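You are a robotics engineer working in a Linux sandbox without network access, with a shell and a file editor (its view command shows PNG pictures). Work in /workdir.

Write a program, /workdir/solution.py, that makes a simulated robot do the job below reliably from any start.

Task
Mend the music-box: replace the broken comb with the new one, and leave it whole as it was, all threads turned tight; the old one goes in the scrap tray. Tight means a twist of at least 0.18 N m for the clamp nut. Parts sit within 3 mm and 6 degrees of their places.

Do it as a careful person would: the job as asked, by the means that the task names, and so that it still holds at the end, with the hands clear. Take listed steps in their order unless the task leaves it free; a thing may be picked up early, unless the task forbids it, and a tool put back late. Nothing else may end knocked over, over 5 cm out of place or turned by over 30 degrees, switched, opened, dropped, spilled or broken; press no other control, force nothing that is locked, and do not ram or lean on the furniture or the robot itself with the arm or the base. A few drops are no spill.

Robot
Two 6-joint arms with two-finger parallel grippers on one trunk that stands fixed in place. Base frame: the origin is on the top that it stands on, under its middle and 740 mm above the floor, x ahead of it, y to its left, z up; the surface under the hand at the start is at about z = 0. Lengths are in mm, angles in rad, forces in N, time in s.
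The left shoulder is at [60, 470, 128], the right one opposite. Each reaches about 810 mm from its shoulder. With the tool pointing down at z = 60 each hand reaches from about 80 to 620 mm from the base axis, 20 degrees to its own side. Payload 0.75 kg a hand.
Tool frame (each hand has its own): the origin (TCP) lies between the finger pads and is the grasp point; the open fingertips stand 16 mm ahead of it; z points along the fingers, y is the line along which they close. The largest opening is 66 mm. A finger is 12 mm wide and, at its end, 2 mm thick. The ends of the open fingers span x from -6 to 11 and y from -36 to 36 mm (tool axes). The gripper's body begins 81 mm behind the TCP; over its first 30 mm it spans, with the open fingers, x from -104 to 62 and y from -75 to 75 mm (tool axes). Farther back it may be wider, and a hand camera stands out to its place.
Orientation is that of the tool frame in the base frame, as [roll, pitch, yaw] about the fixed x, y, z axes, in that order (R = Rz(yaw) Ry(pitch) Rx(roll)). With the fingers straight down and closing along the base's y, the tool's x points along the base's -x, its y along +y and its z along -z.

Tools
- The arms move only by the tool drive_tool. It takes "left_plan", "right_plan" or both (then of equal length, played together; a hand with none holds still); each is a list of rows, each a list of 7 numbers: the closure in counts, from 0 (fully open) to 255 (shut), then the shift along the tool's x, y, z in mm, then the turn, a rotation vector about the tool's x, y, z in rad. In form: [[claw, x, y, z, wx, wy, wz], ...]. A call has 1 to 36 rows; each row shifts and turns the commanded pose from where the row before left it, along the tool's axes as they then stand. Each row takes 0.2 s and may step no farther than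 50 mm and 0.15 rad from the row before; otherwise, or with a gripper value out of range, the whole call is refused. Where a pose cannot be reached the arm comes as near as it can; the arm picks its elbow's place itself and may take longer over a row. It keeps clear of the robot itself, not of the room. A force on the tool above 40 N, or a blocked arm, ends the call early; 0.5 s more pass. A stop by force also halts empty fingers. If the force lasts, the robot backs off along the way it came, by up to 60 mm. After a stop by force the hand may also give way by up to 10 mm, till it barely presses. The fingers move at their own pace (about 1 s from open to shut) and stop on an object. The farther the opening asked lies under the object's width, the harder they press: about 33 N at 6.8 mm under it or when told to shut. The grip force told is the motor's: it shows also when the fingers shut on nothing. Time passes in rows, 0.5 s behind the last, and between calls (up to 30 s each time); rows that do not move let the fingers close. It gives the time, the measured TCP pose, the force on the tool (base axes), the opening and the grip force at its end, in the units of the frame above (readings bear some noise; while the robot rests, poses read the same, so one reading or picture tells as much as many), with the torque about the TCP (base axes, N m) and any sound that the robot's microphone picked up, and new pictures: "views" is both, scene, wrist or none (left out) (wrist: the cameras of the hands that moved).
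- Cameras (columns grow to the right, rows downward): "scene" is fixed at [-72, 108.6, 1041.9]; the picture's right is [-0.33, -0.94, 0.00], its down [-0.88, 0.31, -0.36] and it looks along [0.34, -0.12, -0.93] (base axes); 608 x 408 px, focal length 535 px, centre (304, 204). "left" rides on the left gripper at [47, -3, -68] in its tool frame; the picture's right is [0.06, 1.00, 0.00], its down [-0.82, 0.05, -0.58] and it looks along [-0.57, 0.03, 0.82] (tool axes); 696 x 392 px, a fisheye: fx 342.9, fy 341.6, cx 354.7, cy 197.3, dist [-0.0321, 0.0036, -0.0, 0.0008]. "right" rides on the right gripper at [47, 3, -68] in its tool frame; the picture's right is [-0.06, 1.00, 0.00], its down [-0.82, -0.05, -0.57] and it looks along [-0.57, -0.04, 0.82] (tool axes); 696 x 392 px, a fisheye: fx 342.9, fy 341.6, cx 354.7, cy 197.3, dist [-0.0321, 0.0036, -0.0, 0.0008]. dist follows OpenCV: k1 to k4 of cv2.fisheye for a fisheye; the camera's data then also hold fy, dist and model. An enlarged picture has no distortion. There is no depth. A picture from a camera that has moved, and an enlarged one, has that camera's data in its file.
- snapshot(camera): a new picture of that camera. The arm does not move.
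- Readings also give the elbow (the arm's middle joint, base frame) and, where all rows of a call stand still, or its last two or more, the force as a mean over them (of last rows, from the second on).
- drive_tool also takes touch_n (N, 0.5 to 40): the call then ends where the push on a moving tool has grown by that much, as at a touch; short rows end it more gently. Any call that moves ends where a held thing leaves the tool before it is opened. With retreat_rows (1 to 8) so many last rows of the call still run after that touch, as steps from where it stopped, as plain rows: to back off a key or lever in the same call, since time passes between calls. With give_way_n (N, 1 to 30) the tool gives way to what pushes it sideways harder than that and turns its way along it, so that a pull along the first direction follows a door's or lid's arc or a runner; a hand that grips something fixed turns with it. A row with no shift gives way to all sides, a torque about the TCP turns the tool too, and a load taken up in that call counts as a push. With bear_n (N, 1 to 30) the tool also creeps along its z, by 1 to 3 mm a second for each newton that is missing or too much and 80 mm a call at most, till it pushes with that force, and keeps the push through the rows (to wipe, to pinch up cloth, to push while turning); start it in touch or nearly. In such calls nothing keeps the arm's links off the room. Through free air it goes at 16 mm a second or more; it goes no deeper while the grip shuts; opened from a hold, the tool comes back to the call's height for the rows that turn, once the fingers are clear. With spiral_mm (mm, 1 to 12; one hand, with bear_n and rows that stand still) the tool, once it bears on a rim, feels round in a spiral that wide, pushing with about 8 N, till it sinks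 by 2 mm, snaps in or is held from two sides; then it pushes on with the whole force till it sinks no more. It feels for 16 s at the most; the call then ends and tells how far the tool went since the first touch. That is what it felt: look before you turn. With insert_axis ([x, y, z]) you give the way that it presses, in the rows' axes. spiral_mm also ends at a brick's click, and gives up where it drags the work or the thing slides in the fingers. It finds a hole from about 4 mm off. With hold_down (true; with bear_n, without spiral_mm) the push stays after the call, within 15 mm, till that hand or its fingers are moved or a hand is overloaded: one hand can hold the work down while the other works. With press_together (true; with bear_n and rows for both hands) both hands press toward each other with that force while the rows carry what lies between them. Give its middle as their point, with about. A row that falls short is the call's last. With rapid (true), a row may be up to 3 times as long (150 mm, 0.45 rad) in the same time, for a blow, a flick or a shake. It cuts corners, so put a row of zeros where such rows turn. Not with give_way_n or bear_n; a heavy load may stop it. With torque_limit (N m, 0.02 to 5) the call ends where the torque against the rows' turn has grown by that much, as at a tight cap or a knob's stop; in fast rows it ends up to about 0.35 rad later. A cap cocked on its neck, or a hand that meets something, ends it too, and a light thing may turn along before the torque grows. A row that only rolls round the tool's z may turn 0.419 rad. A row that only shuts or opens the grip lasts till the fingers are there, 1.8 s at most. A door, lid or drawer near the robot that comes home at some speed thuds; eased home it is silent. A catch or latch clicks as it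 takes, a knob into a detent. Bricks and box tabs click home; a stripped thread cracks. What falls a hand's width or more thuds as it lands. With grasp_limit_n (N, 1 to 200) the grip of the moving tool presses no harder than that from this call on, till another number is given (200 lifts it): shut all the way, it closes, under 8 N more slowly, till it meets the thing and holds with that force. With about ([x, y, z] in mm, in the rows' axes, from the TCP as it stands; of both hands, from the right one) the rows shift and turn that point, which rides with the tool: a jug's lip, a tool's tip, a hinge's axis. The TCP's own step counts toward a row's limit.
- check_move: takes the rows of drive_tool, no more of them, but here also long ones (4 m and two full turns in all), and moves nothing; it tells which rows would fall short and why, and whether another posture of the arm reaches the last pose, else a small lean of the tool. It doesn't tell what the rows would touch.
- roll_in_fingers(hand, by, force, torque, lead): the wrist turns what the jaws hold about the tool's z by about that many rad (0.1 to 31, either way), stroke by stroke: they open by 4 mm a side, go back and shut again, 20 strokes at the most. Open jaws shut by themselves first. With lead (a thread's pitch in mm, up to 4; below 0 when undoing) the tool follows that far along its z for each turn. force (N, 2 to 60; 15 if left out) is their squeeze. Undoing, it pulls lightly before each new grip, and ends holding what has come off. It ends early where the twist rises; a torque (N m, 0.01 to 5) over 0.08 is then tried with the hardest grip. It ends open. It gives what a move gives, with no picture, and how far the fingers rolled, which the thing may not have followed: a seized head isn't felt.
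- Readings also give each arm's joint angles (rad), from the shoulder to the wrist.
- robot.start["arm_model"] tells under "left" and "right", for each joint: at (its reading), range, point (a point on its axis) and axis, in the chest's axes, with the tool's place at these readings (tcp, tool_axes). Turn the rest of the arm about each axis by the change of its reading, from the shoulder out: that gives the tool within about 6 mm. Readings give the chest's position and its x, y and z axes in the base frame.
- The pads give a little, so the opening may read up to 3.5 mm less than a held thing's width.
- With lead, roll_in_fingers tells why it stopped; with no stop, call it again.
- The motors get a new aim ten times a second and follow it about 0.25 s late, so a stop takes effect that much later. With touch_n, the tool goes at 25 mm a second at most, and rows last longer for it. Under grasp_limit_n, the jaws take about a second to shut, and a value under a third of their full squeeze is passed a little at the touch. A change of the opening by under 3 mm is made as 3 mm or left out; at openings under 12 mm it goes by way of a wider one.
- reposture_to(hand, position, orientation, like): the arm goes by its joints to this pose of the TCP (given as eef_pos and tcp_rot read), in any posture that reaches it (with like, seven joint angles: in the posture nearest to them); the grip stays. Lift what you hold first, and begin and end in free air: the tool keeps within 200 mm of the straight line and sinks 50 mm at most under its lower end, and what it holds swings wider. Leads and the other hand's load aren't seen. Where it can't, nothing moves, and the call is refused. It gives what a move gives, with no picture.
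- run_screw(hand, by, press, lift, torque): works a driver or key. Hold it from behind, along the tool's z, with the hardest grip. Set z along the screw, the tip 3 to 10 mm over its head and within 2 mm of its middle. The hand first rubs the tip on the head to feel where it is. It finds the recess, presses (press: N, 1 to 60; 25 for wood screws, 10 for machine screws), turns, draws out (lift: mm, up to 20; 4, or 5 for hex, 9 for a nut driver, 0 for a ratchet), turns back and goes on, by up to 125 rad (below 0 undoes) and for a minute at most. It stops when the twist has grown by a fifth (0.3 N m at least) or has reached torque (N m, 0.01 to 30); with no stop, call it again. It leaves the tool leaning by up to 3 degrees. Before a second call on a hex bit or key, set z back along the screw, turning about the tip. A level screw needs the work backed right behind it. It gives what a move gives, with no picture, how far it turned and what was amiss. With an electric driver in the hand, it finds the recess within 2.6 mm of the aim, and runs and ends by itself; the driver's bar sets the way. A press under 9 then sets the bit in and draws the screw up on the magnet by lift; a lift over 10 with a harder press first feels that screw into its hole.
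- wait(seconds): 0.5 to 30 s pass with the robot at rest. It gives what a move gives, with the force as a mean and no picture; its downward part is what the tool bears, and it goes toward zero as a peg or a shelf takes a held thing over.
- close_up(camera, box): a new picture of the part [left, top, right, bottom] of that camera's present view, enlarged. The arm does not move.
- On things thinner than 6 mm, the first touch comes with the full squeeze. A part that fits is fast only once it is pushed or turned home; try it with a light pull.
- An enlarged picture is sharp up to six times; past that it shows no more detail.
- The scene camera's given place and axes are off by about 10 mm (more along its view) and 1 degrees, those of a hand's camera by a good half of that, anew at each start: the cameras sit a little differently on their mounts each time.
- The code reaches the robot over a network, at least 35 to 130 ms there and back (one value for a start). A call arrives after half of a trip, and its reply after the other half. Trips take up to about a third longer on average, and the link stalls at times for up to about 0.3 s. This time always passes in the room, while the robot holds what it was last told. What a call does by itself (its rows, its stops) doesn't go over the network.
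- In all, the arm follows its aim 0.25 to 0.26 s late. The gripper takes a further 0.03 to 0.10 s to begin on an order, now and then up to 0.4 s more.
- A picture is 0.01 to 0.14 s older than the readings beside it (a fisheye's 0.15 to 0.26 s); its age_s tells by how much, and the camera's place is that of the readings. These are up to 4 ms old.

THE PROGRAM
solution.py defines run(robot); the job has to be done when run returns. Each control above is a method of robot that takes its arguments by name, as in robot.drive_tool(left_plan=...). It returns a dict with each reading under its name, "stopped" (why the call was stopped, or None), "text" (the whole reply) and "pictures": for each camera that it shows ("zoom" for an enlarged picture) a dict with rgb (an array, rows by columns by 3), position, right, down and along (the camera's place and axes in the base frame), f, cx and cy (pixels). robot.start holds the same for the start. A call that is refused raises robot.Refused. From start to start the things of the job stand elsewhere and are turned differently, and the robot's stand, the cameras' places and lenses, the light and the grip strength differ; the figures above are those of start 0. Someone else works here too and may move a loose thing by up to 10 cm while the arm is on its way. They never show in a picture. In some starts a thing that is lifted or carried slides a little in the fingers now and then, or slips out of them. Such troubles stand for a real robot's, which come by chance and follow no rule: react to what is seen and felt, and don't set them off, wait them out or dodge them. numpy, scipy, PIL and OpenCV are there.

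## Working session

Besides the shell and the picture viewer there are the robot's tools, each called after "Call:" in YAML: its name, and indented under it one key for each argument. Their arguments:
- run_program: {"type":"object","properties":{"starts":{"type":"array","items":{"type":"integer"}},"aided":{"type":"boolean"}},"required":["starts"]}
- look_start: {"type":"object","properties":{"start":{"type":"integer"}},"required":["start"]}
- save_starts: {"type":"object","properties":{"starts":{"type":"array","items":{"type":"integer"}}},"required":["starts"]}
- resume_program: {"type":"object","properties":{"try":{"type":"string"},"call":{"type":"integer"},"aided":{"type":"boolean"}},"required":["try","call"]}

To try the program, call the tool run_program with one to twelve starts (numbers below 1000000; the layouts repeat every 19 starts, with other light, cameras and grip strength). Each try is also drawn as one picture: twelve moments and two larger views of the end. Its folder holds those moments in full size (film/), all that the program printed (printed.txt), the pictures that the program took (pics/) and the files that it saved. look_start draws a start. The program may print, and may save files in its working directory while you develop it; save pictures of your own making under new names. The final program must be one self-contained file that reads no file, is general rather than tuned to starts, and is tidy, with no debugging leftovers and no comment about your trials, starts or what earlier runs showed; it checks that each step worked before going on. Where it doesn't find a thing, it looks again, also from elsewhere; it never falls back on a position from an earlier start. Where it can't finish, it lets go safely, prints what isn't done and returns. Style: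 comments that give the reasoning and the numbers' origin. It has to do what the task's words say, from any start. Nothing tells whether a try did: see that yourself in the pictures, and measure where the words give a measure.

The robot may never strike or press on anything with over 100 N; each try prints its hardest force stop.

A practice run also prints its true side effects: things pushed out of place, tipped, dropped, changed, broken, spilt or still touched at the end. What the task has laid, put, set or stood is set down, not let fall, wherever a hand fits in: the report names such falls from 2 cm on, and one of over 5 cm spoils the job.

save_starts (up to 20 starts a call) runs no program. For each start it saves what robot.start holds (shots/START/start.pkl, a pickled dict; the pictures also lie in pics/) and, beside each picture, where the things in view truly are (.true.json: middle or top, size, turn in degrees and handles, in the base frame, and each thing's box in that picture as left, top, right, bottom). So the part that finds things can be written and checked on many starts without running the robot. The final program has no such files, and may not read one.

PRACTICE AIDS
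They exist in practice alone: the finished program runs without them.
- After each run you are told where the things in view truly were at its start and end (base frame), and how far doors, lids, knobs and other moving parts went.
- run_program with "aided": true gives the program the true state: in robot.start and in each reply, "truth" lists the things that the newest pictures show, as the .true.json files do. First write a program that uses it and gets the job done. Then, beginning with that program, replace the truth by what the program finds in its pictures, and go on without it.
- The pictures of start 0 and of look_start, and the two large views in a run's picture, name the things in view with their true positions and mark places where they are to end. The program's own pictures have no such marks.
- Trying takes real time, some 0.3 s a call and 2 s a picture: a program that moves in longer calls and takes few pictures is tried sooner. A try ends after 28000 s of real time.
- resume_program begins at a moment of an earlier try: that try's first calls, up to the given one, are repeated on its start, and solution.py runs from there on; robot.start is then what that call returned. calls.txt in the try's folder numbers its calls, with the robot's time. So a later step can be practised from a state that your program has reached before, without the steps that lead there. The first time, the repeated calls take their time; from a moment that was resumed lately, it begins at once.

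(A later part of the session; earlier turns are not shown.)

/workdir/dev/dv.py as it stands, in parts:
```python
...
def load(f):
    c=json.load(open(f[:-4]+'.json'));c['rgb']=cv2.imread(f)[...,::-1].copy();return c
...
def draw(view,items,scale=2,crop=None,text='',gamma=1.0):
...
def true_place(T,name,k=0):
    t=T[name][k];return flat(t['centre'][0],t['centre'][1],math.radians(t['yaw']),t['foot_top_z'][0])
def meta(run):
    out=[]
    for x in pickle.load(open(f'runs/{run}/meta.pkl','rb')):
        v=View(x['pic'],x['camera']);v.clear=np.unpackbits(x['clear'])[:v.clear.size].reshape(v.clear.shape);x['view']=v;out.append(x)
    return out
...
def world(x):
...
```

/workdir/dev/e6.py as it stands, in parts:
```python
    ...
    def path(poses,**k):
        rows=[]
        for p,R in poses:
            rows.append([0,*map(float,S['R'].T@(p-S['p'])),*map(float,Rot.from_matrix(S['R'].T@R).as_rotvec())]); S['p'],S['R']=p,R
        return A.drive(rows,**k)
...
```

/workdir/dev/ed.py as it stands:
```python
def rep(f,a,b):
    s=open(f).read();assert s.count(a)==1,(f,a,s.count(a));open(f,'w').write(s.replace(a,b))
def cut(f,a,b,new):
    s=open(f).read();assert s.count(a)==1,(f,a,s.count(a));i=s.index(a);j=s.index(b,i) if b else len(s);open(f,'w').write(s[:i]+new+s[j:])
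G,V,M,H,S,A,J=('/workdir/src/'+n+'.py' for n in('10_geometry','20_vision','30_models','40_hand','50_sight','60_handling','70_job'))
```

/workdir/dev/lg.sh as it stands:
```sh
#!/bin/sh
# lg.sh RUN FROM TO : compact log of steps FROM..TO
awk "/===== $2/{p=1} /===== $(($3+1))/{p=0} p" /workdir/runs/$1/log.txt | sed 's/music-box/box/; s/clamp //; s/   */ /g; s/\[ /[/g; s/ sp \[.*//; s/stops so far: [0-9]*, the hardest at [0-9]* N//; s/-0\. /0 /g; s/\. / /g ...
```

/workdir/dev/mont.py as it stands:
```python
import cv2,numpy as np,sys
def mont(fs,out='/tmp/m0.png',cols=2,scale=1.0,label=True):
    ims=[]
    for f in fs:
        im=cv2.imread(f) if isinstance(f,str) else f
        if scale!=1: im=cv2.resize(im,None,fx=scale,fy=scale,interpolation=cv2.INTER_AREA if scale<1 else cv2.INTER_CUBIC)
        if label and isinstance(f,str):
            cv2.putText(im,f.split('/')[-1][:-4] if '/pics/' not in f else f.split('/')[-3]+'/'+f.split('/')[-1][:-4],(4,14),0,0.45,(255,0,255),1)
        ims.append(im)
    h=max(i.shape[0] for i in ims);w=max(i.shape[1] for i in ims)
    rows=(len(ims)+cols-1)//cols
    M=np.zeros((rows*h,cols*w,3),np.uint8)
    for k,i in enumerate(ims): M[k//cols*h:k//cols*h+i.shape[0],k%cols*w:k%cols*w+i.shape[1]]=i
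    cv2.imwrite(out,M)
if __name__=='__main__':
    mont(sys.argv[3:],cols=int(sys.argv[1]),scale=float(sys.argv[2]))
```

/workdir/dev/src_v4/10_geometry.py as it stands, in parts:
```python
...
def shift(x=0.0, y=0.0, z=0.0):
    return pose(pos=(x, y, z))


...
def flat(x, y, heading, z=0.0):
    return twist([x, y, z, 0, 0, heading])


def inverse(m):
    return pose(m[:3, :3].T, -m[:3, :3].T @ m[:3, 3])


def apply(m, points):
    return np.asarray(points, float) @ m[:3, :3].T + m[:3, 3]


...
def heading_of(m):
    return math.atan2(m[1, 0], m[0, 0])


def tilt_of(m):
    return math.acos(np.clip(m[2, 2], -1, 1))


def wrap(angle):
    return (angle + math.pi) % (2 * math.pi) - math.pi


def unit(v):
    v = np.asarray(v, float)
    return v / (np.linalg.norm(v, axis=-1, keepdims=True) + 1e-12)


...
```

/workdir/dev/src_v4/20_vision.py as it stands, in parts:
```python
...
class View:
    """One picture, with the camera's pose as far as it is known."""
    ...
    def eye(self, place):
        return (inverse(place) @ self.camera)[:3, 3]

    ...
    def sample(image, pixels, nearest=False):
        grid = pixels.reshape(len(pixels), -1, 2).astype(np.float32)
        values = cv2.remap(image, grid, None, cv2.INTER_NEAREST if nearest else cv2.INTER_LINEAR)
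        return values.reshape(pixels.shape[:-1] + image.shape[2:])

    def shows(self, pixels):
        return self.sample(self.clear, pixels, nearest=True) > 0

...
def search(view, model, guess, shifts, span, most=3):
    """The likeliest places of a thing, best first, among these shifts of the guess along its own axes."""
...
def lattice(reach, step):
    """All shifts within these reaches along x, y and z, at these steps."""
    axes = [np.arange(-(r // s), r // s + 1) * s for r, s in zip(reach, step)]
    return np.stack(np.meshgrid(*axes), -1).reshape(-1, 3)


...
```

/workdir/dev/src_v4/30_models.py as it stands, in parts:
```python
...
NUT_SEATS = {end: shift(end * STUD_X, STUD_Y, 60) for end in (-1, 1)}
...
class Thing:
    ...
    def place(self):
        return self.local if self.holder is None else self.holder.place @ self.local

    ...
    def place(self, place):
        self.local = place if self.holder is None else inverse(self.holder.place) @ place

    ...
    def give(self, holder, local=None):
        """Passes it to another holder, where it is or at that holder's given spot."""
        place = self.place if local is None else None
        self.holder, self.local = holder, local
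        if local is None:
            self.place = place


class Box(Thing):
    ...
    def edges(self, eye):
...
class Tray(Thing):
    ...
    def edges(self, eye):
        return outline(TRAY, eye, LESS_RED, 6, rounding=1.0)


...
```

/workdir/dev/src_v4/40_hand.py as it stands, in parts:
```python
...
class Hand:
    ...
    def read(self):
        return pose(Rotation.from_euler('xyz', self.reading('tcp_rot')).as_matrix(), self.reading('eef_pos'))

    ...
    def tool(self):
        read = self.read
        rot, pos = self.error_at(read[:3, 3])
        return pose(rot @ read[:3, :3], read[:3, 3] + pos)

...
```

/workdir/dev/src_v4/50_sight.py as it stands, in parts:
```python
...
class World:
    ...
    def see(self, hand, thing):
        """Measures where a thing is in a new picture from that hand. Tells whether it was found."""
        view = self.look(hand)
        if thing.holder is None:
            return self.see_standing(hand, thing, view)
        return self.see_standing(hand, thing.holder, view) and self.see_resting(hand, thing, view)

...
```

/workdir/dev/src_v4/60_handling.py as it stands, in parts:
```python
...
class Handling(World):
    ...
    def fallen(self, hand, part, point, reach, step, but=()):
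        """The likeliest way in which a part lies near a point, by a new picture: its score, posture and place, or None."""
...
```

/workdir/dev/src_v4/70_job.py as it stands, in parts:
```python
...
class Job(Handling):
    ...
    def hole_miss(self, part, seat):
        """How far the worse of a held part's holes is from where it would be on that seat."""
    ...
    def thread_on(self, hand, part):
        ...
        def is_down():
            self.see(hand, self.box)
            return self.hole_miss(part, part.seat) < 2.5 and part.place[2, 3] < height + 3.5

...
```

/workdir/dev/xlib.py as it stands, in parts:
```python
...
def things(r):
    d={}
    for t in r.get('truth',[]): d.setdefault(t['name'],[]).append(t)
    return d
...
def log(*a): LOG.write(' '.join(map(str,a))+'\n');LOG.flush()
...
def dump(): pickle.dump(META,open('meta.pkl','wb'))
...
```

```bash
cd /workdir && cat > dev/touch.py <<'E'
exec(open('dev/dv.py').read())
import re
for run in sys.argv[1:]:
    try: M=pickle.load(open(f'{run}/meta.pkl','rb'))
    except Exception: continue
    L=open(f'{run}/log.txt').read().split('\n');idx=None;held=''
    for i,l in enumerate(L):
        m=re.match(r'\s+#(\d+) ',l)
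        if m: idx=int(m.group(1))
        if ' held ' in l: held=re.search(r'\[(.*?)\]',l).group(1).split()[:3]
        if l.strip().startswith('touch '):
            v=np.array(re.search(r'\[(.*?)\]',l).group(1).split(),float)
            nxt=next((k for k in L[i+1:] if k.strip().startswith(('regrip','holes','!!!!'))),'')
            pressed=L[i+1].strip().startswith(('pull','['))
            T=M[idx]['truth'];b=[t for t in T if t['name']=='musical box'];end=1 if 'right' in l else -1
            s=''
            if b:
                B=flat(*b[0]['centre'][:2],math.radians(b[0]['yaw']))
                c=[(apply(inverse(B@NUT_SEATS[end]),t['centre'])-[0,0,7],t['tilt']) for t in T if t['name']=='clamp nut']
                c.sort(key=lambda c:np.linalg.norm(c[0]))
                if c: s=f'true {c[0][0].round(1)} tilt {c[0][1]}'
            print(run[5:],M[idx]['side'][0],end,'seen',v.round(1),s,'held',*held,'CAUGHT' if 'regrip' in nxt else 'pressed-miss' if pressed else 'on-top')
E
python dev/touch.py runs/039_* runs/047_*
```

```text
039_start21 l 1 seen [-0.1  0.2  5.6] true [-1.2 -0.4  6. ] tilt 0 held -0.3 -0.1 -0.2 CAUGHT
039_start21 l -1 seen [-0.3  0.1  6. ] true [0. 0. 6.] tilt 0 held -0. -0.1 0.8 CAUGHT
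039_start22 r 1 seen [-0.2 -1.2  7.6] true [ 0.2 -1.3  8. ] tilt 1 held -0.9 -0. 0.8 pressed-miss
039_start22 r 1 seen [0.1 0.4 5.5] true [0.7 0.6 6. ] tilt 0 held -1.3 -0. 0.9 CAUGHT
039_start22 r -1 seen [0.2 0.2 5.8] true [0.1 0.1 6. ] tilt 0 held 0.5 0.1 -1.2 CAUGHT
039_start26 r 1 seen [0.8 0.3 6.6] true [-0.   0.4  7. ] tilt 4 held 2.2 0. 0. pressed-miss
039_start26 r 1 seen [-1.3  0.9  7.6] true [-1.4  0.9  8. ] tilt 2 held 2.2 0.1 -0. pressed-miss
039_start26 r 1 seen [-1.1 -2.4  7.6] true [-1.9 -2.7  8. ] tilt 2 held 2.2 0.1 -0.1 pressed-miss
039_start26 r 1 seen [1.2 0.1 8.2] true [ 0.4 -0.5  9. ] tilt 2 held 2.2 0.1 -0.1 on-top
039_start26 r 1 seen [-0.  -0.  13.1] true [-0.5 -0.9 14. ] tilt 2 held 2.2 0.1 -0.1 on-top
039_start26 r 1 seen [ 0.3 -0.8  7.9] true [-0.5 -0.9  9. ] tilt 2 held 2.2 0.1 -0.1 on-top
039_start26 r 1 seen [ 0.4 -0.1  5.7] true [-0.   0.4  6. ] tilt 0 held -0.3 -0. 1.8 CAUGHT
039_start26 l -1 seen [ 0.1 -0.2  6.1] true [-0.6 -0.4  6. ] tilt 0 held 0.4 -0.1 -1.9 CAUGHT
039_start28 r 1 seen [0.  0.5 5.2] true [ 0.3 -0.8  6. ] tilt 0 held -0.6 0. -0.3 CAUGHT
039_start28 r -1 seen [-0.1  1.1  5.4] true [-0.2 -0.3  6. ] tilt 0 held -0.2 0. 0.5 CAUGHT
039_start29 r 1 seen [ 0.7 -0.1  5.6] true [ 0.4 -0.2  6. ] tilt 0 held -0.9 0.1 -1. CAUGHT
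039_start29 l -1 seen [-0.3 -0.2  6.2] true [0.6 0.3 6. ] tilt 0 held 0.2 -0. 0.2 CAUGHT
039_start30 r 1 seen [0.2 0.8 5.6] true [-0.4 -0.   6. ] tilt 0 held 0.6 -0.1 1. CAUGHT
039_start30 l -1 seen [ 0.7 -0.4  8.1] true [ 1.6 -1.5  8. ] tilt 0 held 1.8 -0.2 0.3 on-top
039_start30 l -1 seen [-0.1  0.3  5.8] true [ 0.8 -0.8  6. ] tilt 0 held 1.4 -0.2 -0. CAUGHT
039_start35 r 1 seen [ 0.7 -0.7  6.8] true [0.4 0.1 7. ] tilt 0 held -0.1 0.1 -5.6 CAUGHT
039_start35 l -1 seen [-0.5  0.5  6. ] true [-0.5  0.1  6. ] tilt 0 held 1.2 -0.1 -0.5 CAUGHT
039_start37 r 1 seen [0.2 0.5 6.1] true [-0.9 -0.6  6. ] tilt 0 held -0.5 0.1 0.8 CAUGHT
039_start37 l -1 seen [-0.2  1.3 14.9] true [ 0.2  1.7 15. ] tilt 0 held 2. -0.1 1. on-top
039_start37 l -1 seen [1.  1.4 8.2] true [1.1 1.4 8. ] tilt 1 held 2. -0.1 1. on-top
039_start37 l -1 seen [ 1.  -1.7 10.1] true [ 1.2 -1.7 10. ] tilt 0 held 2.1 -0.1 0.9 on-top
039_start37 l -1 seen [-0.6 -0.2  5.9] true [-0.4 -0.2  6. ] tilt 0 held 2.2 -0. 0.7 CAUGHT
047_start41 r 1 seen [0.2 0.3 5.5] true [ 0.1 -0.1  6. ] tilt 0 held -0.1 0.1 -1.7 CAUGHT
047_start41 r -1 seen [0.2 0.4 5.4] true [0.4 0.6 6. ] tilt 0 held 0.3 0.1 -1.5 CAUGHT
047_start52 r 1 seen [ 0.2 -0.1  5.9] true [ 0.1 -0.4  6. ] tilt 0 held -0.2 0. 1.8 CAUGHT
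047_start52 r -1 seen [0.1 0.6 5.2] true [-0.5 -0.3  6. ] tilt 0 held -0.8 0.1 -1.2 CAUGHT
047_start53 r 1 seen [1.1 0.  7.1] true [ 0.2 -0.3  8. ] tilt 1 held 2.2 -0.1 -0.2 pressed-miss
047_start53 r 1 seen [0.7 2.  7.3] true [-0.3  1.8  8. ] tilt 1 held 2.3 -0.1 -0.4 pressed-miss
047_start53 r 1 seen [ 1.2 -1.1  7.1] true [ 0.9 -1.1  8. ] tilt 2 held 2.7 -0.1 -0.7 pressed-miss
047_start53 r 1 seen [0.8 0.8 8.6] true [-0.3  1.8  8. ] tilt 3 held 2. -0.1 0.6 on-top
047_start53 r 1 seen [2.2 0.1 9.2] true [1.8 0.9 8. ] tilt 3 held 1.6 -0.1 1.3 on-top
047_start53 r 1 seen [-0.1  0.8  8.6] true [-0.3  1.8  8. ] tilt 2 held 1.9 -0.1 0.6 on-top
047_start53 r 1 seen [ 0.8 -0.3  5.5] true [ 0.2 -0.3  6. ] tilt 0 held -0.1 -0. 0.7 CAUGHT
047_start53 r -1 seen [1.  0.1 6.3] true [ 0.5 -0.1  6. ] tilt 0 held 2.4 -0.1 -2.9 CAUGHT
```

```bash
cd /workdir && cat > dev/thr.py <<'E'
exec(open('dev/dv.py').read())
import re
for run in sys.argv[1:]:
    L=open(f'{run}/log.txt').read().split('\n');out=[];step=None;last=None
    for i,l in enumerate(L):
        if l.startswith('====='): step=int(l.split()[1]);
        if step in(5,6):
            if l.startswith('====='): out.append(f'\n   {step}:')
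            if l.strip().startswith('holes'):
                v=np.array(re.search(r'\[(.*?)\]',l).group(1).split(),float);last=v
                if 'stopped' in L[i+1] or 'drive_tool' in L[i+1] or v[2]<26: out.append(f'({v[0]:.1f},{v[1]:.1f}|{v[4]:.1f} z{v[2]:.0f},{v[5]:.0f})')
            if 'TOUCH' in l: out.append('T')
            if 'spiral' in l or 'felt' in l or 'sank' in l: out.append('S['+l[20:70]+']')
            if l.startswith('!!!!'): out.append(l[5:50])
    print(run[5:],' '.join(out))
E
python dev/thr.py runs/039_* runs/047_* | cut -c1-330
```

```text
039_start21 
   5: (1.2,-1.1|-0.9 z22,24) (0.8,-0.1|-0.1 z21,25) (0.7,-0.9|-1.2 z26,26) T (-0.6,-0.3|-0.4 z26,25) S[the right tool went since the first touch: [0.5, -] (-0.6,0.4|0.3 z1,-0) 
   6: (-1.6,-0.1|-0.5 z20,21) (-0.4,-1.7|-1.1 z16,15) (-0.1,0.6|0.4 z24,24) (-0.8,-0.1|0.1 z23,22) T (0.5,-0.5|-0.2 z18,18) S[the right tool went since the first touch: [0.2, -] (-0.2,0.3|0.5 z-0,-2)
039_start22 
   5: (0.3,0.1|0.0 z30,29) T (-0.1,0.2|-0.5 z-0,1) 
   6: (-1.5,0.3|-0.6 z23,24) (0.8,-0.3|-0.6 z20,20) (-1.1,0.5|0.5 z21,21) (0.2,1.4|0.8 z19,19) (-0.1,-0.3|-0.1 z21,22) T (-1.0,-0.6|-0.1 z1,1)
039_start26 
   5: (-0.4,0.5|0.3 z28,29) T (0.2,0.3|0.3 z25,26) S[the right tool went since the first touch: [-0.1, ] (-0.2,0.2|-0.1 z-1,-1) 
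   6: (0.3,1.4|1.2 z23,24) (1.6,-0.6|-0.9 z16,16) (-0.2,0.4|0.5 z18,17) T (2.0,-0.1|0.2 z-2,-1)
039_start28 
   5: (-0.3,0.0|0.0 z30,29) T (0.2,-0.2|-0.6 z1,0) 
   6: (0.1,4.9|4.0 z24,24) (-0.1,-1.3|-1.7 z15,15) (2.6,0.1|0.6 z23,22) (0.7,1.8|1.1 z21,20) (-0.2,-0.8|-0.6 z20,20) T (-1.4,1.4|1.2 z15,13) S[the right tool went since the first touch: [0.2, -] (1.6,-0.5|-1.5 z-1,-4)
039_start29 
   5: T T T (-0.4,0.7|0.7 z32,32) T (-0.1,0.9|0.7 z31,30) S[the right tool went since the first touch: [-1.5, ] (2.7,0.7|1.0 z5,4) (0.7,3.7|0.4 z29,28) Trouble: the new comb has slipped out of the  (-0.5,0.2|0.5 z30,30) T (-1.1,0.4|0.5 z27,28) S[the right tool went since the first touch: [-0.2, ] (0.8,0.8|0.7 z0,1) 
   6: (0.9,3.0|3.4 z23,23) (-0.3,-0.5|-0.7 z20,19) T (0.9,-1.3|-0.7 z-1,-1)
039_start30 
   5: (-0.6,-0.0|0.1 z29,30) T (0.8,-0.1|0.2 z2,0) 
   6: (-1.0,4.8|3.9 z22,22) (1.3,-0.1|0.2 z16,16) (-0.6,0.0|-0.1 z19,19) T (-0.7,-0.3|-1.1 z-1,-2)
039_start33 
039_start34 
   5: Trouble: the new comb is out of the right han Trouble: there is no room to put the new comb Trouble: there is no room to put the new comb Trouble: there is no room to put the new comb Trouble: there is no room to put the new comb Trouble: there is no room to put the new comb Trouble: there is no room to put the new comb Tr
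039_start35 
   5: (-0.1,0.5|0.4 z33,32) T (1.1,-0.6|-0.8 z27,27) S[the right tool went since the first touch: [-1.8, ] (-1.9,0.1|0.4 z1,2) 
   6: (-1.7,1.4|1.8 z23,23) (1.5,1.4|1.1 z20,19) (-0.3,-2.0|-1.4 z19,20) (0.5,1.7|1.5 z22,22) (0.6,-0.6|-0.1 z17,17) T T (-0.8,0.2|0.0 z-1,-2)
039_start37 
   5: (0.7,0.2|-0.1 z30,31) T (-0.4,0.7|0.2 z3,1) 
   6: (-1.6,-0.2|0.0 z21,22) (1.5,3.5|3.2 z20,18) (-2.5,-1.5|-0.7 z19,20) (0.5,-0.6|-0.5 z16,17) (-1.3,-0.6|-1.0 z18,18) (2.1,1.1|1.2 z21,20) T T (-0.2,0.7|0.8 z1,0)
047_start41 
   5: (-0.8,0.3|0.5 z30,30) T (0.3,-0.9|-0.7 z22,23) (1.1,-0.5|-0.8 z1,0) 
   6: (-3.3,2.3|2.2 z25,25) (0.4,-0.2|-0.4 z20,22) T (-0.4,0.5|0.6 z0,-0)
047_start52 
   5: (0.1,0.1|-0.3 z31,31) T (-0.9,-0.1|-1.3 z0,-0) 
   6: (0.1,-0.9|-0.8 z21,21) (0.1,-0.7|-0.9 z23,23) (-0.6,-0.6|-0.3 z20,20) T (-0.2,0.4|-0.1 z14,15) S[the right tool went since the first touch: [-1.5, ] (1.7,-2.0|-1.8 z-2,-1) (2.6,-3.4|-2.8 z21,23) (-3.8,-1.5|-1.9 z19,19) (-2.0,0.9|1.2 z20,21) (-0.7,-0.5|-0.1 z20,21) T (-1.4,0.2|-0.4 z13,16) S[the right tool went since the fi
047_start53 
   5: T (0.5,0.3|0.3 z28,28) T (-0.1,-0.4|-0.6 z1,0) 
   6: (-0.0,-0.4|-1.8 z10,9) (-1.6,-0.6|-0.7 z21,21) (-0.7,-0.5|-0.3 z20,20) T T (-0.0,-0.2|-0.7 z16,15) S[the left tool went since the first touch: [-0.8, -] (1.8,-0.2|-0.2 z-1,-0)
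```

```bash
cd /workdir && sh dev/lg.sh 047_start52 6 6 | grep -v "see r box" | sed -n '9,60p' | cut -c1-170; python dev/thr.py runs/045_* | cut -c1-400 | sed 's/S\[the [a-z]* tool went since the first touch: /S/g; s/Trouble: the/!/g'
```

```text
 #69 t=539 held r bar 0.72 n=87 [0.7 0 -0.4 -0.2 0.2 0.3] gap 21.3
 holes bar [-4.08 3.81 44.32 -4.08 3.88 44.79] F [4.1 12.4 -1.3] T [0.02 0.05 -0.01] z 114.8
 #70 t=543 held r bar 0.71 n=86 [0.6 0 -0.1 -0.3 0 0.2] gap 21.3
 holes bar [0.39 1.74 27.19 0.38 1.08 25.69] F [1.4 1.9 0.4] T [-0.04 0.09 -0.01] z 97.0
 #71 t=548 held r bar 0.75 n=89 [0.5 0.1 -0.1 0.3 0 0.2] gap 21.3
 holes bar [0.08 -0.93 20.97 0.08 -0.79 20.9 ] F [-1.1 -2.3 0.3] T [0.07 -0.12 0.02] z 91.0
 #72 t=552 held r bar 0.73 n=87 [0.7 0.1 -0.3 0 0.1 0.2] gap 21.3
 holes bar [0.09 -0.72 22.65 0.09 -0.95 22.91] F [0.9 0.3 2.7] T [-0.16 0.18 0 ] z 93.0
 #73 t=556 held r bar 0.74 n=88 [0.8 0.1 -0.3 0.4 0.1 0.2] gap 21.3
 holes bar [-0.63 -0.59 20.07 -0.63 -0.35 19.97] F [1 1.9 3.8] T [-0.23 0.19 -0.01] z 90.4
 [364 drive_tool] stopped in row 11 (right hand): TOUCH; CP now lies on the row's line, as far along as the tool got
 #74 t=561 held r bar 0.73 n=86 [0.5 -0.1 0.2 -0.2 0.8 -0.2] gap 21.3
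 holes bar [-0.2 0.37 14.1 -0.21 -0.11 14.99] F [-0.7 -0.3 -1.6] T [0.33 -0.09 0.08] z 84.1
 [367 drive_tool] the right tool went since the first touch: [-1.5, -2.4, -15.5] | stopped in row 2 (right hand): it sank and bears again, or is held from two s
 #75 t=572 held r bar 0.70 n=83 [0.5 -0.1 0.2 -0.2 0.5 -0.2] gap 21.3
 holes bar [1.72 -1.97 -2.27 1.71 -1.77 -0.99] F [0.7 2.5 1 ] T [-0.21 0.02 -0.02] z 67.8
 #76 t=577 held r bar 0.74 n=88 [0.7 0.2 -0.3 0.5 0.7 0 ] gap 21.3
 holes bar [2.57 -3.4 20.97 2.55 -2.83 22.58] F [0.4 1.2 -8.7] T [0.32 -0.14 0.01] z 91.6
 #77 t=582 held r bar 0.77 n=91 [0.4 0 0.1 -0.2 0.6 0 ] gap 21.3
 holes bar [-3.18 4.1 33.02 -3.21 4.78 30.86] F [1.7 3.8 2.1] T [-0.28 0.05 0.07] z 102.6
 #78 t=586 held r bar 0.80 n=94 [0.6 0 0.2 -0.1 0.4 -0.2] gap 21.3
 holes bar [-3.83 -1.46 18.6 -3.83 -1.92 19.34] F [-2 -2.2 0.1] T [0.29 -0.12 0.07] z 88.6
 #79 t=591 held r bar 0.74 n=88 [0.5 0.1 0 0.2 0.5 -0.1] gap 21.3
 holes bar [-1.97 0.89 20.29 -1.97 1.19 20.69] F [1.3 3.9 1.6] T [-0.15 0.14 -0.01] z 90.3
 #80 t=595 held r bar 0.78 n=92 [0.5 0.1 0 0.1 0.5 -0.1] gap 21.3
 holes bar [-0.7 -0.49 19.58 -0.7 -0.14 20.7 ] F [0.3 -1.3 1.7] T [-0.18 0.17 -0.03] z 89.8
 [385 drive_tool] stopped in row 12 (right hand): TOUCH; CP now lies on the row's line, as far along as the tool got
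 #81 t=600 held r bar 0.73 n=86 [0.2 0.2 0.4 0.6 1.9 -0.3] gap 21.3
 holes bar [-1.45 0.21 13.46 -1.51 -0.37 16.47] F [0 -1.1 0.1] T [0.38 -0.14 0.04] z 83.6
 [388 drive_tool] the right tool went since the first touch: [-2.9, 3.8, -16.0] | stopped in row 2 (right hand): it sank and bears again, or is held from two si
 #82 t=612 held r bar 0.62 n=75 [0.5 0.1 0.4 0.2 0.7 -0.2] gap 21.3
 holes bar [-3.18 -0.69 -1.68 -3.21 -1.49 0.26] F [2.4 5.1 2.2] T [-0.4 0.08 -0.07] z 68.3
 #83 t=617 held r bar 0.72 n=86 [0.6 0.3 0 1 0.7 0 ] gap 21.3
 holes bar [1.5 -2.63 20.23 1.48 -2.78 22.04] F [0.6 1 -8.5] T [0.3 -0.19 0.07] z 90.5
 #84 t=622 held r bar 0.73 n=86 [0.5 0.4 0.2 1.3 0.7 0 ] gap 21.3
 holes bar [-3.88 2.79 34.6 -3.9 2.69 32.61] F [0.8 1.9 2.7] T [-0.22 0.19 -0.05] z 104.0
 #85 t=626 held r bar 0.69 n=82 [0.6 0.3 0.2 0.9 0.6 0 ] gap 21.3
 holes bar [0.57 0.15 18.37 0.57 0.11 18.39] F [1.2 -0.1 2.5] T [-0.18 0.1 0 ] z 88.2
 [400 drive_tool] stopped in row 9 (right hand): TOUCH; CP now lies on the row's line, as far along as the tool got
 #86 t=630 held r bar 0.73 n=86 [0.9 0.2 0.3 0.5 0.4 -0.1] gap 21.3
 holes bar [1 -1.15 13.19 1 -1.88 13.13] F [-1.6 -5.1 -1.5] T [0.32 -0.17 0.06] z 82.9
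 [403 drive_tool] the right tool went since the first touch: [-0.3, -0.2, -14.6] | stopped in row 2 (right hand): it sank and bears again, or is held from two s
 #87 t=637 held r bar 0.71 n=84 [1 0 0.9 0.2 -0.4 -0.3] gap 21.3
 holes bar [0.88 -1.31 -1.76 0.87 -1.56 -0.84] F [0.2 1.8 2.1] T [-0.25 0.05 0.01] z 67.5
 #88 t=642 part r bar 0.71 n=76 [0.1 0 -3.1 0.5 -2.6 -0.1]
045_start0 
045_start11 
   5: FORCED DROP new comb 21 31 box frame [102. -3 ! new comb has slipped out of the  ! jaws shut to 0.0 mm on the new c ! jaws shut to 0.0 mm on the new c ! right hand does not get to the n ! right hand does not get to the n ! right hand does not get to the n ! right hand does not get to the n ! right hand do
045_start15 
   5: FORCED DROP new comb 9 13 box frame [173. 181 ! new comb has slipped out of the  (-0.2,-0.4|-0.5 z29,29) T (1.3,-0.5|-0.4 z25,26) (0.9,-0.9|-0.3 z0,1) 
   6: FORCED DROP clamp bar 7 9 box frame [ 79. -52 ! clamp bar has slipped out of the ! clamp bar is not where it was. ! clamp bar is nowhere to be seen. ! clamp bar is nowhere to be seen. ! clamp bar is nowhere to be seen. ! clamp bar is nowhere to be seen. ! clamp bar is nowhere to be seen. ! clamp bar is no
045_start2 
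045_start3 
   5: FORCED DROP new comb 12 25 box frame [156.  1 ! new comb has slipped out of the  (0.4,-0.2|-0.1 z30,30) T (-0.0,0.2|0.4 z25,26) (1.6,0.4|0.6 z1,1) 
   6: T FORCED DROP clamp bar 11 16 box frame [179. - ! clamp bar has slipped out of the ! music-box is not where it was. T T T T ! jaws shut to 0.0 mm on the clamp T ! jaws shut to 0.0 mm on the clamp T ! jaws shut to 0.0 mm on the clamp T T (0.6,1.5|0.8 z25,26) (-0.1,0.9|0.9 z20,20) (-2.3,-0.3|-0.1 z19,19) (-0.9,1.6|1.2 z20,20) (-0.5,-1.0|-0
045_start8 
```

```bash
cd /workdir && cat dev/fb_make.py dev/fb.py dev/fbv.py; ls -la dev/*.pkl; python - <<'E'
exec(open('dev/ed.py').read())
rep(J,"""            self.see(hand, self.box)
            return self.hole_miss(part, part.seat) < 2.5 and part.place[2, 3] < height + 3.5""",
"""            # To be this low beside the studs, it would have to be 14 mm off.
            self.see(hand, self.box)
            return self.hole_miss(part, part.seat) < 7 and part.place[2, 3] < height + 3.5""")
E
```

```text
# collects the 'fallen' views of the given runs into dev/fb.pkl
exec(open('dev/dv.py').read())
import os
D=pickle.load(open('dev/fb.pkl','rb')) if os.path.exists('dev/fb.pkl') else {}
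for run in sys.argv[1:]:
    M=pickle.load(open(f'runs/{run}/meta.pkl','rb'));T={};
    for i,x in enumerate(M):
        now={}
        for t in x['truth'] or []: now.setdefault(t['name'],[]).append(t)
        T.update(now)
        if 'fallen' not in x: continue
        k=x['fallen'][0];x=dict(x);w=world(x);part=w.things[k]
        for j,p,s in x['fits']:
            if j<2 and s>.55: x['camera']=w.things[j].place@inverse(p)@x['camera'];break
        name='clamp nut' if 'nut' in part.name else part.name
        m=w.box.place@inverse(true_place(T,'musical box')) if 'musical box' in T else np.eye(4)
        others=[o.place for o in w.things if o is not part and type(o) is type(part) and o.known]
        c=[(apply(m,t['centre']),t['tilt']) for t in now.get(name,[])]
        c=[a for a in c if 'nut' not in name or all(np.linalg.norm(a[0][:2]-o[:2,3])>15 for o in others)]
        x['true']=c[0] if c else None;x['k']=k;x['truth']=None
        D[run,i]=x
        print(run,i,x['true'] and (x['true'][0].round(),x['true'][1]),round(x['tool'][2,3]),end=' ; ')
pickle.dump(D,open('dev/fb.pkl','wb'))
exec(open('dev/dv.py').read())
import time
from multiprocessing import Pool
cv2.setNumThreads(1)
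D=pickle.load(open('dev/fb.pkl','rb'))
def prep(key):
    x=D[key];w=world(x);part=w.things[x['k']];v=View(x['pic'],x['camera']);v.clear=np.unpackbits(x['clear'])[:v.clear.size].reshape(v.clear.shape)
    return x,w,part,v
def one(key):
    x,w,part,v=prep(key);tool=x['tool'];t=x['true']
    seen=t is not None and v.shows(v.seen(np.eye(4),t[0]+np.array([[12,0,0],[-12,0,0],[0,12,0],[0,-12,0.]]))).all()
    close=tool[2,3]<165
    point=(tool@shift(-25))[:3,3]
    if seen and (close or np.linalg.norm(point[:2]-t[0][:2])>110): point=t[0]+[6,-5,0]
    R=[];w.look=lambda h:v;w.see_standing=lambda *a:True;w.note=lambda h,tag,p,f:R.extend(f);t0=time.time()
    part.give(None);w.fallen(None,part,point,*((20,1.) if close else (120,2.)))
    def right(f):
        if t is None: return False
        part.lie(f[1]);c=apply(f[2],[0,0,part.middles[f[1]] if f[1]==1 else 7]);d=c-t[0];s=unit(t[0]-v.camera[:3,3])
        return np.linalg.norm(d-s*(d@s))<(8 if w.box.place is not None and np.linalg.norm(t[0][:2]-w.box.place[:2,3])<200 else 25) and f[1]==round(t[1]/90)
    ok=[f for f in R if right(f)];bad=[f for f in R if not right(f)]
    F=lambda f:f"{f[0]:.2f} p{f[1]} t{tilt_of(f[2])*57:2.0f} h{heading_of(f[2])*57.3:.0f}"
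    return key,seen,close,ok[:1],bad[:1],f"{key[0][:3]}/{key[0][9:]} {key[1]:3} {'C' if close else 'O'} {('true%3d'%t[1]) if seen else '   -   '} | {F(ok[0]) if ok else '     --    '} | {F(bad[0])+' '+str(bad[0][2][:3,3].round()) if bad else ''}"
if __name__=='__main__':
    keys=[k for k in D if len(sys.argv)<2 or any(k[0].startswith(a) for a in sys.argv[1:])]
    t0=time.time();res=Pool(2).map(one,keys);pickle.dump(res,open('/tmp/fb_res.pkl','wb'))
    for key,seen,close,ok,bad,s in res:
        if seen and (not ok or bad and bad[0][0]>ok[0][0]-.08 or ok[0][0]<.6 or ok[0][1]==1) or not seen and bad and bad[0][0]>.5: print(s)
    for c in (0,1):
        S_=[r for r in res if r[1] and r[2]==c]
        print('close' if c else 'over',len(S_),'best right',sum(bool(r[3]) and (not r[4] or r[3][0][0]>r[4][0][0]) for r in S_),'right',np.percentile([r[3][0][0] for r in S_ if r[3]],[0,25,50]),'wrong',np.percentile([r[4][0][0] for r in res if r[4] and r[2]==c],[50,75,100]))
    print(round(time.time()-t0),'s')
exec(open('dev/fb.py').read().split("if __name__")[0])
res=pickle.load(open('/tmp/fb_res.pkl','rb'));out=[]
def tile(key,f,col=''):
    x,w,part,v=prep(key);part.lie(f[1]);p=f[2];nut=isinstance(part,Nut)
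    c=v.seen(p,np.array([[0,0,8.]]))[0];r=v.picture['f']*(24 if nut else 90)/np.linalg.norm(v.eye(p));s=110/r;c=np.clip(c,r,[696-r,392-r])
    part.give(None,p)
    return draw(v,[(lambda e:part.edges(e)[::2],p)],s,(c[0]-r,c[1]-r,c[0]+r,c[1]+r),f'{key[0][:3]} {key[1]} {col}{f[0]:.2f} p{f[1]}')[:218,:218]
n=int(sys.argv[1])
for r in sorted([r for r in res if r[4] and (r[1] or r[4][0][1]==1 or r[4][0][0]<.75) and not(r[1] and not r[3] and r[4][0][0]>.8)],key=lambda r:-r[4][0][0])[:n]: out.append(tile(r[0],r[4][0],'X'))
for r in sorted([r for r in res if r[3]],key=lambda r:r[3][0][0])[:int(sys.argv[2])]: out.append(tile(r[0],r[3][0]))
mont(out,cols=6)
-rw-r--r-- 1 agent agent 63252272 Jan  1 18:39 dev/fb.pkl
-rw-r--r-- 1 agent agent     1631 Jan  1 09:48 dev/fing.pkl
-rw-r--r-- 1 agent agent  4467896 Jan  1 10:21 dev/sviews.pkl
```

```bash
cd /workdir && cat > dev/cb_make.py <<'E'
# collects the 'fallen' views of combs and bars into dev/cb.pkl
exec(open('dev/dv.py').read())
import os
D=pickle.load(open('dev/cb.pkl','rb')) if os.path.exists('dev/cb.pkl') else {}
for run in sys.argv[1:]:
    M=pickle.load(open(f'runs/{run}/meta.pkl','rb'));T={};cnt={}
    for i,x in enumerate(M):
        now={}
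        for t in x['truth'] or []: now.setdefault(t['name'],[]).append(t)
        T.update(now)
        if 'fallen' not in x: continue
        k=x['fallen'][0];x=dict(x);w=world(x);part=w.things[k]
        if isinstance(part,Nut): continue
        for j,p,s in x['fits']:
            if j<2 and s>.55: x['camera']=w.things[j].place@inverse(p)@x['camera'];break
        t=T[part.name][0];c=np.array(t['centre'])
        ref='scrap tray' if 'scrap tray' in T and np.linalg.norm(c[:2]-T['scrap tray'][0]['centre'][:2])<150 else 'musical box'
        r=w.tray if ref=='scrap tray' else w.box;tp=true_place(T,ref);tp[2,3]=0
        if abs(wrap(heading_of(tp)-heading_of(r.place)))>2: tp=tp@flat(0,0,math.pi)
        m=r.place@inverse(tp)
        x['true']=(apply(m,c),t['tilt'],math.radians(t['yaw'])+heading_of(m));x['k']=k;x['truth']=None
        key=(k,tuple(t['centre']));cnt[key]=cnt.get(key,0)+1
        if cnt[key]>(6 if part.name in now else 4): continue
        D[run,i]=x
        if cnt[key]==1: print(run,i,part.name,t['centre'],t['yaw'],t['tilt'],'box',apply(inverse(true_place(T,'musical box')),c).round())
pickle.dump(D,open('dev/cb.pkl','wb'));print(len(D))
E
python dev/cb_make.py $(ls runs | grep -E '^(039|044|045)')
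```

```text
039_start29 37 broken comb [264.0, -8.0, 47.0] -107.0 0 box [ -1. -15.  47.]
039_start29 79 new comb [263.0, -8.0, 47.0] -107.0 0 box [ -0. -16.  47.]
039_start33 48 broken comb [205.0, -99.0, 64.0] -79.0 10 box [ 4. -8. 64.]
039_start33 60 broken comb [203.0, -109.0, 58.0] -78.0 11 box [ 7. -7. 58.]
044_start33 0 broken comb [205.0, -99.0, 64.0] -79.0 10 box [ 4. -8. 64.]
044_start33 10 broken comb [204.0, -110.0, 59.0] -80.0 11 box [ 8. -5. 59.]
045_start0 27 clamp bar [145.0, -120.0, 4.0] -69.0 0 box [ 66. -95.   4.]
045_start0 45 broken comb [281.0, 93.0, 5.0] -60.0 0 box [-69. 119.   5.]
045_start11 28 clamp bar [191.0, -84.0, 4.0] -56.0 0 box [  -0. -141.    4.]
045_start11 40 broken comb [219.0, 326.0, 21.0] 62.0 11 box [-276.  164.   21.]
045_start11 107 new comb [330.0, -144.0, 24.0] -116.0 19 box [139. -83.  24.]
045_start15 32 clamp bar [119.0, 1.0, 4.0] -129.0 0 box [   2. -135.    4.]
045_start15 44 broken comb [360.0, 331.0, 20.0] -81.0 11 box [-405. -163.   20.]
045_start15 398 new comb [269.0, -334.0, 5.0] 60.0 0 box [163. 195.   5.]
045_start15 424 clamp bar [28.0, -55.0, 4.0] -131.0 180 box [ 104. -169.    4.]
045_start2 28 clamp bar [133.0, -163.0, 4.0] -88.0 0 box [256. -84.   4.]
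045_start2 40 broken comb [313.0, 364.0, 21.0] 99.0 12 box [-264.  114.   21.]
045_start3 27 clamp bar [132.0, -178.0, 4.0] -76.0 0 box [ -11. -102.    4.]
045_start3 46 broken comb [152.0, 76.0, 5.0] 113.0 0 box [-253.  -22.    5.]
045_start3 79 new comb [305.0, -335.0, 12.0] -166.0 24 box [183.  28.  12.]
045_start3 105 clamp bar [230.0, -359.0, 18.0] -72.0 13 box [188. -51.  18.]
045_start3 126 clamp bar [134.0, -162.0, 4.0] -80.0 0 box [-26. -97.   4.]
045_start8 29 clamp bar [175.0, 50.0, 4.0] -94.0 0 box [-49. -93.   4.]
045_start8 57 broken comb [267.0, 31.0, 38.0] -93.0 23 box [-38.   1.  38.]
80
```

```bash
cd /workdir && cat > dev/cb.py <<'E'
exec(open('dev/dv.py').read())
import time
from multiprocessing import Pool
cv2.setNumThreads(1)
D=pickle.load(open('dev/cb.pkl','rb'))
def prep(key):
    x=D[key];w=world(x);part=w.things[x['k']];v=View(x['pic'],x['camera']);v.clear=np.unpackbits(x['clear'])[:v.clear.size].reshape(v.clear.shape)
    part.give(None);part.lost_by=w.left;part.seen_by=None
    return x,w,part,v
def one(key):
    x,w,part,v=prep(key);tool=x['tool'];t=x['true']
    seen=v.shows(v.seen(flat(*t[0][:2],t[2],t[0][2]),np.array([[a,b,0.] for a in(-50,0,50) for b in(-20,0,20)]))).mean()
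    close=tool[2,3]<175
    point=(tool@shift(-25))[:3,3]
    if seen>.5 and (close or np.linalg.norm(point[:2]-t[0][:2])>110): point=t[0]+[6,-5,0]
    R=[];w.look=lambda h:v;w.see_standing=lambda *a:True;w.note=lambda h,tag,p,f:R.extend(f)
    w.fallen(None,part,point,*((20,1.) if close else (120,2.)))
    def right(f):
        c=apply(f[2],[0,0,5]);d=c-t[0];s=unit(t[0]-v.camera[:3,3]);far=min(np.linalg.norm(t[0][:2]-b.place[:2,3]) for b in(w.box,w.tray))>200
        return np.linalg.norm(d-s*(d@s))<(25 if far else 9) and abs(wrap((heading_of(f[2])-t[2])*(2 if part is w.bar else 1)))<.25 and abs(tilt_of(f[2])*57.3-t[1]%180)<8
    ok=[f for f in R if right(f)];bad=[f for f in R if not right(f)]
    F=lambda f:f"{f[0]:.2f} t{tilt_of(f[2])*57:2.0f} dz{apply(f[2],[0,0,5])[2]-t[0][2]:+.0f}"
    return key,seen,close,ok[:1],bad[:1],f"{key[0][:3]}/{key[0][9:]} {key[1]:3} {part.name[:3]} {'C' if close else 'O'} {seen:.1f} t{t[1]} | {F(ok[0]) if ok else '     --    '} | {F(bad[0])+' '+str((bad[0][2][:3,3]-t[0]).round()) if bad else ''}"
if __name__=='__main__':
    keys=[k for k in D if len(sys.argv)<2 or any(k[0].startswith(a) for a in sys.argv[1:])]
    t0=time.time();res=Pool(2).map(one,keys);pickle.dump(res,open('/tmp/cb_res.pkl','wb'))
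    for key,seen,close,ok,bad,s in res:
        if seen>.5 and (not ok or bad and bad[0][0]>ok[0][0]-.05 or ok[0][0]<.6) or seen<=.5 and bad and bad[0][0]>.5: print(s)
    for c in (0,1):
        S_=[r for r in res if r[1]>.5 and r[2]==c]
        print('close' if c else 'over',len(S_),'best right',sum(bool(r[3]) and (not r[4] or r[3][0][0]>r[4][0][0]) for r in S_),'right',np.percentile([r[3][0][0] for r in S_ if r[3]],[0,25,50]),'wrong',np.percentile([r[4][0][0] for r in res if r[4] and r[2]==c],[50,75,100]))
    print(round(time.time()-t0),'s')
E
timeout 570 python dev/cb.py
```

```text
039/29  37 bro O 1.0 t0 |      --     | 0.71 t 3 dz+3 [-7.  9. -2.]
045/11  40 bro O 1.0 t11 | 0.56 t11 dz+1 | 0.62 t 6 dz+17 [42. 66. 12.]
045/11  42 bro O 0.7 t11 |      --     | 0.54 t 3 dz+18 [42. 73. 13.]
045/11  43 bro O 1.0 t11 |      --     | 0.51 t 4 dz+24 [37. 57. 19.]
045/11  45 bro O 1.0 t11 |      --     | 0.52 t 4 dz+22 [33. 57. 17.]
045/11 120 new O 1.0 t19 |      --     | 0.85 t16 dz+9 [ 12. -17.   4.]
045/11 121 new C 1.0 t19 |      --     | 0.81 t17 dz+8 [  9. -12.   3.]
045/11 133 new O 1.0 t19 |      --     | 0.84 t16 dz+11 [ 15. -27.   7.]
045/11 134 new C 1.0 t19 |      --     | 0.82 t16 dz+11 [ 15. -22.   6.]
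045/15  44 bro O 1.0 t11 |      --     | 0.61 t 3 dz+19 [ 25. -73.  14.]
045/15  46 bro O 1.0 t11 |      --     | 0.42 t 8 dz-24 [ 12.  26. -29.]
045/15  47 bro C 0.3 t11 |      --     | 0.54 t 4 dz+3 [ 38. -82.  -2.]
045/15  48 bro O 0.7 t11 |      --     | 0.50 t 3 dz+8 [ 34. -81.   3.]
045/15 424 cla O 0.7 t180 |      --     | 0.65 t 9 dz+17 [  2. -10.  12.]
045/15 425 cla C 1.0 t180 |      --     | 0.57 t13 dz+9 [ 4. -6.  4.]
045/15 426 cla O 0.3 t180 | 0.49 t 5 dz+9 | 0.59 t 3 dz+62 [211. -79.  57.]
045/15 427 cla C 0.7 t180 |      --     | 
045/15 428 cla O 0.7 t180 |      --     | 0.66 t14 dz+12 [ 3. -9.  7.]
045/2  40 bro O 1.0 t12 | 0.60 t12 dz+1 | 0.56 t 7 dz+18 [-11.  78.  14.]
045/2  41 bro C 1.0 t12 | 0.55 t11 dz+0 | 
045/2  42 bro O 0.3 t12 |      --     | 0.52 t 4 dz+18 [-15.  85.  13.]
045/2  44 bro O 1.0 t12 | 0.46 t15 dz+5 | 0.62 t 7 dz+43 [ -85. -170.   38.]
045/3  27 cla O 1.0 t0 | 0.89 t 5 dz-1 | 0.87 t 9 dz+2 [ 0.  1. -3.]
045/3 126 cla O 1.0 t0 | 0.89 t 3 dz-0 | 0.85 t11 dz+6 [ 0. -1.  1.]
045/8  39 cla O 1.0 t0 | 0.89 t 3 dz-3 | 0.87 t 8 dz+2 [ 1.  0. -3.]
045/8  40 cla C 1.0 t0 | 0.86 t 8 dz+0 | 0.85 t 9 dz+1 [ 0. -0. -4.]
045/8  46 cla O 1.0 t0 | 0.90 t 0 dz-0 | 0.86 t11 dz+4 [ 1.  1. -1.]
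045/8  57 bro O 1.0 t23 | 0.49 t15 dz+10 | 0.51 t10 dz+12 [-1.  2.  7.]
045/8  58 bro C 1.0 t23 |      --     | 0.53 t12 dz+10 [0. 2. 5.]
045/8  59 bro O 1.0 t23 | 0.53 t17 dz+20 | 0.48 t13 dz+16 [-1.  8. 11.]
045/8  60 bro O 0.7 t23 | 0.51 t19 dz+11 | 0.46 t 5 dz-12 [  -6. -134.  -17.]
045/8  61 bro O 0.4 t23 |      --     | 0.51 t 4 dz+23 [   3. -110.   18.]
over 42 best right 28 right [0.46 0.72 0.78] wrong [0.59 0.65 0.87]
close 27 best right 22 right [0.55 0.77 0.85] wrong [0.55 0.62 0.85]
52 s
```

```bash
cd /workdir && cat > dev/cbv.py <<'E'
exec(open('dev/cb.py').read().split("if __name__")[0])
res={r[0]:r for r in pickle.load(open('/tmp/cb_res.pkl','rb'))};out=[]
for a in sys.argv[1:]:
    run,i=a.split(':');key=(run.replace('/','_start'),int(i));r=res[key];x,w,part,v=prep(key)
    f=max(r[3]+r[4],key=lambda f:f[0],default=None)
    c=v.seen(np.eye(4),x['true'][0][None])[0];h=min(190,v.picture['f']*95/np.linalg.norm(v.camera[:3,3]-x['true'][0]));s=150/h;c=np.clip(c,[1.33*h,h],[696-1.33*h,392-h])
    if f: part.give(None,f[2])
    out.append(draw(v,[(lambda e:part.edges(e),f[2])] if f else [],s,(c[0]-1.33*h,c[1]-h,c[0]+1.33*h,c[1]+h),a+(f' {f[0]:.2f}' if f else ''))[:298,:396])
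mont(out,cols=3)
E
python dev/cbv.py 045/11:40 045/15:44 045/2:41 045/2:44 045/8:57 045/8:58 045/11:121 045/15:425 039/29:37
```

```text
(no output)
```

View /tmp/m0.png

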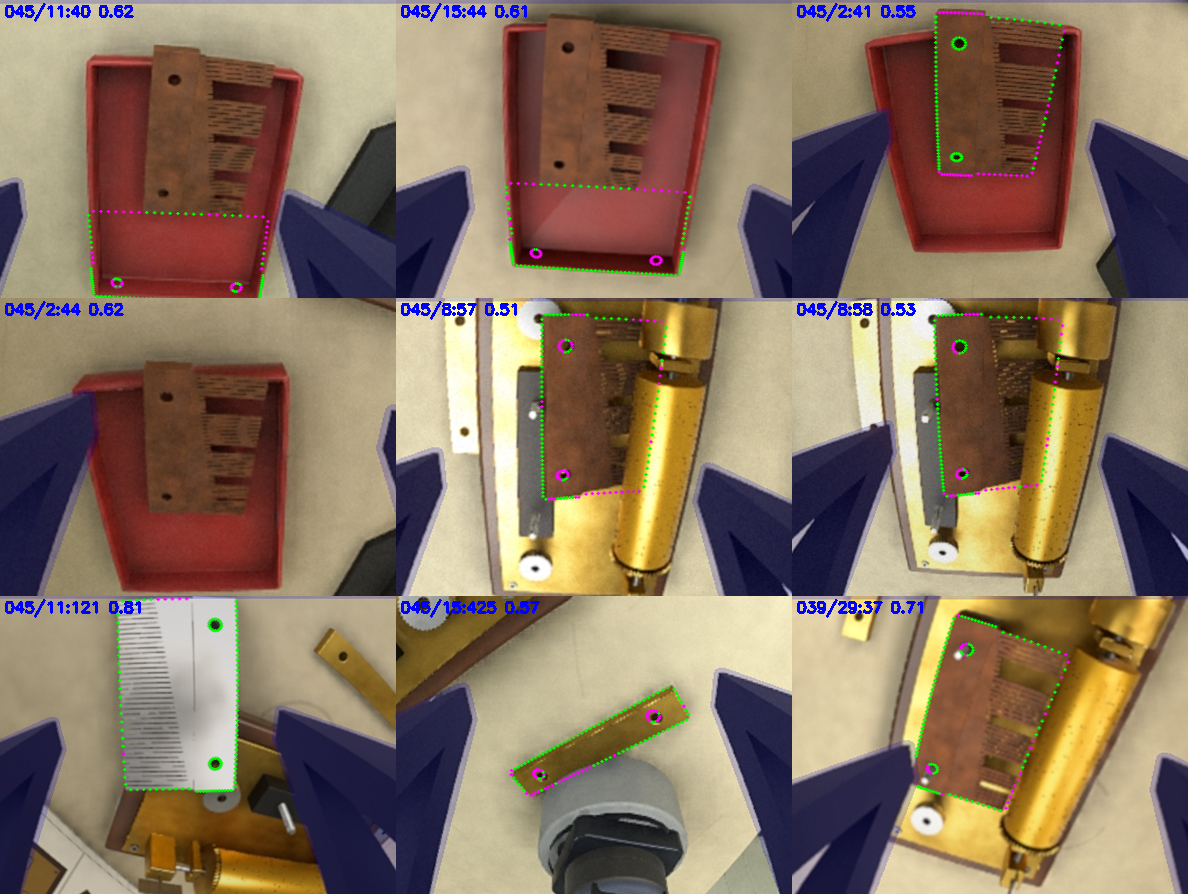

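```bash
cd /workdir && cat > dev/col.py <<'E'
exec(open('dev/dv.py').read())
R={}
for run in sorted(glob.glob('runs/039_*')+glob.glob('runs/045_*')+glob.glob('runs/047_*')):
    M=pickle.load(open(run+'/meta.pkl','rb'));per={}
    for x in M:
        for k,p,s in x['fits']:
            if k in(1,2,3,4) and s>.7 and (k>1 or x['things'][2][0]!='tray'):
                v=View(x['pic'],x['camera']);v.clear=np.unpackbits(x['clear'])[:v.clear.size].reshape(v.clear.shape)
                pts=lattice((54,7,0),(6,3.5,1))+([0,0,4] if k==1 else [0,0,7.8] if k==4 else [0,-21,10]);px=v.seen(p,pts);ok=v.shows(px)
                if ok.mean()<.5: continue
                per.setdefault(k,[]).append(np.median(v.sample(v.layers,px)[ok],0))
    for k in per: R.setdefault(k,[]).append(np.array(per[k]))
pickle.dump(R,open('/tmp/col.pkl','wb'))
for k,n in ((1,'tray'),(2,'old'),(3,'new'),(4,'bar')):
    a=np.concatenate(R[k]);q=[0,2,50,98,100]
    print(n,len(a),'light',np.percentile(a[:,0],q),'\n    g-b',np.percentile(-a[:,1],q),'r-b',np.percentile(a[:,2],q),'r-g',np.percentile(-a[:,3],q),'hue',np.percentile(-a[:,1]/a[:,2],q))
E
python dev/col.py
```

```text
tray 288 light [24.37 26.03 28.13 29.25 29.81] 
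    g-b [-0.    0.18  0.97  1.21  1.26] r-b [2.24 2.59 3.03 4.44 4.61] r-g [1.47 1.62 1.95 4.12 4.26] hue [-0.    0.05  0.33  0.39  0.41]
old 362 light [26.42 26.74 28.53 29.68 29.89] 
    g-b [0.72 0.79 1.04 1.34 1.36] r-b [2.19 2.3  2.91 3.62 3.7 ] r-g [1.38 1.48 1.87 2.3  2.36] hue [0.31 0.32 0.36 0.4  0.41]
new 396 light [28.43 28.99 31.21 33.37 33.38] 
    g-b [-0.22 -0.16  0.13  0.76  0.77] r-b [-0.36 -0.26  0.2   1.08  1.12] r-g [-0.19 -0.17  0.07  0.38  0.39] hue [-5.7  -0.09  0.64  2.13 38.01]
bar 265 light [25.93 26.64 28.31 32.59 33.29] 
    g-b [0.22 1.4  2.64 2.91 2.92] r-b [0.22 1.56 3.89 4.56 4.57] r-g [-0.03  0.11  1.14  1.69  1.73] hue [0.61 0.62 0.69 0.94 1.03]
```

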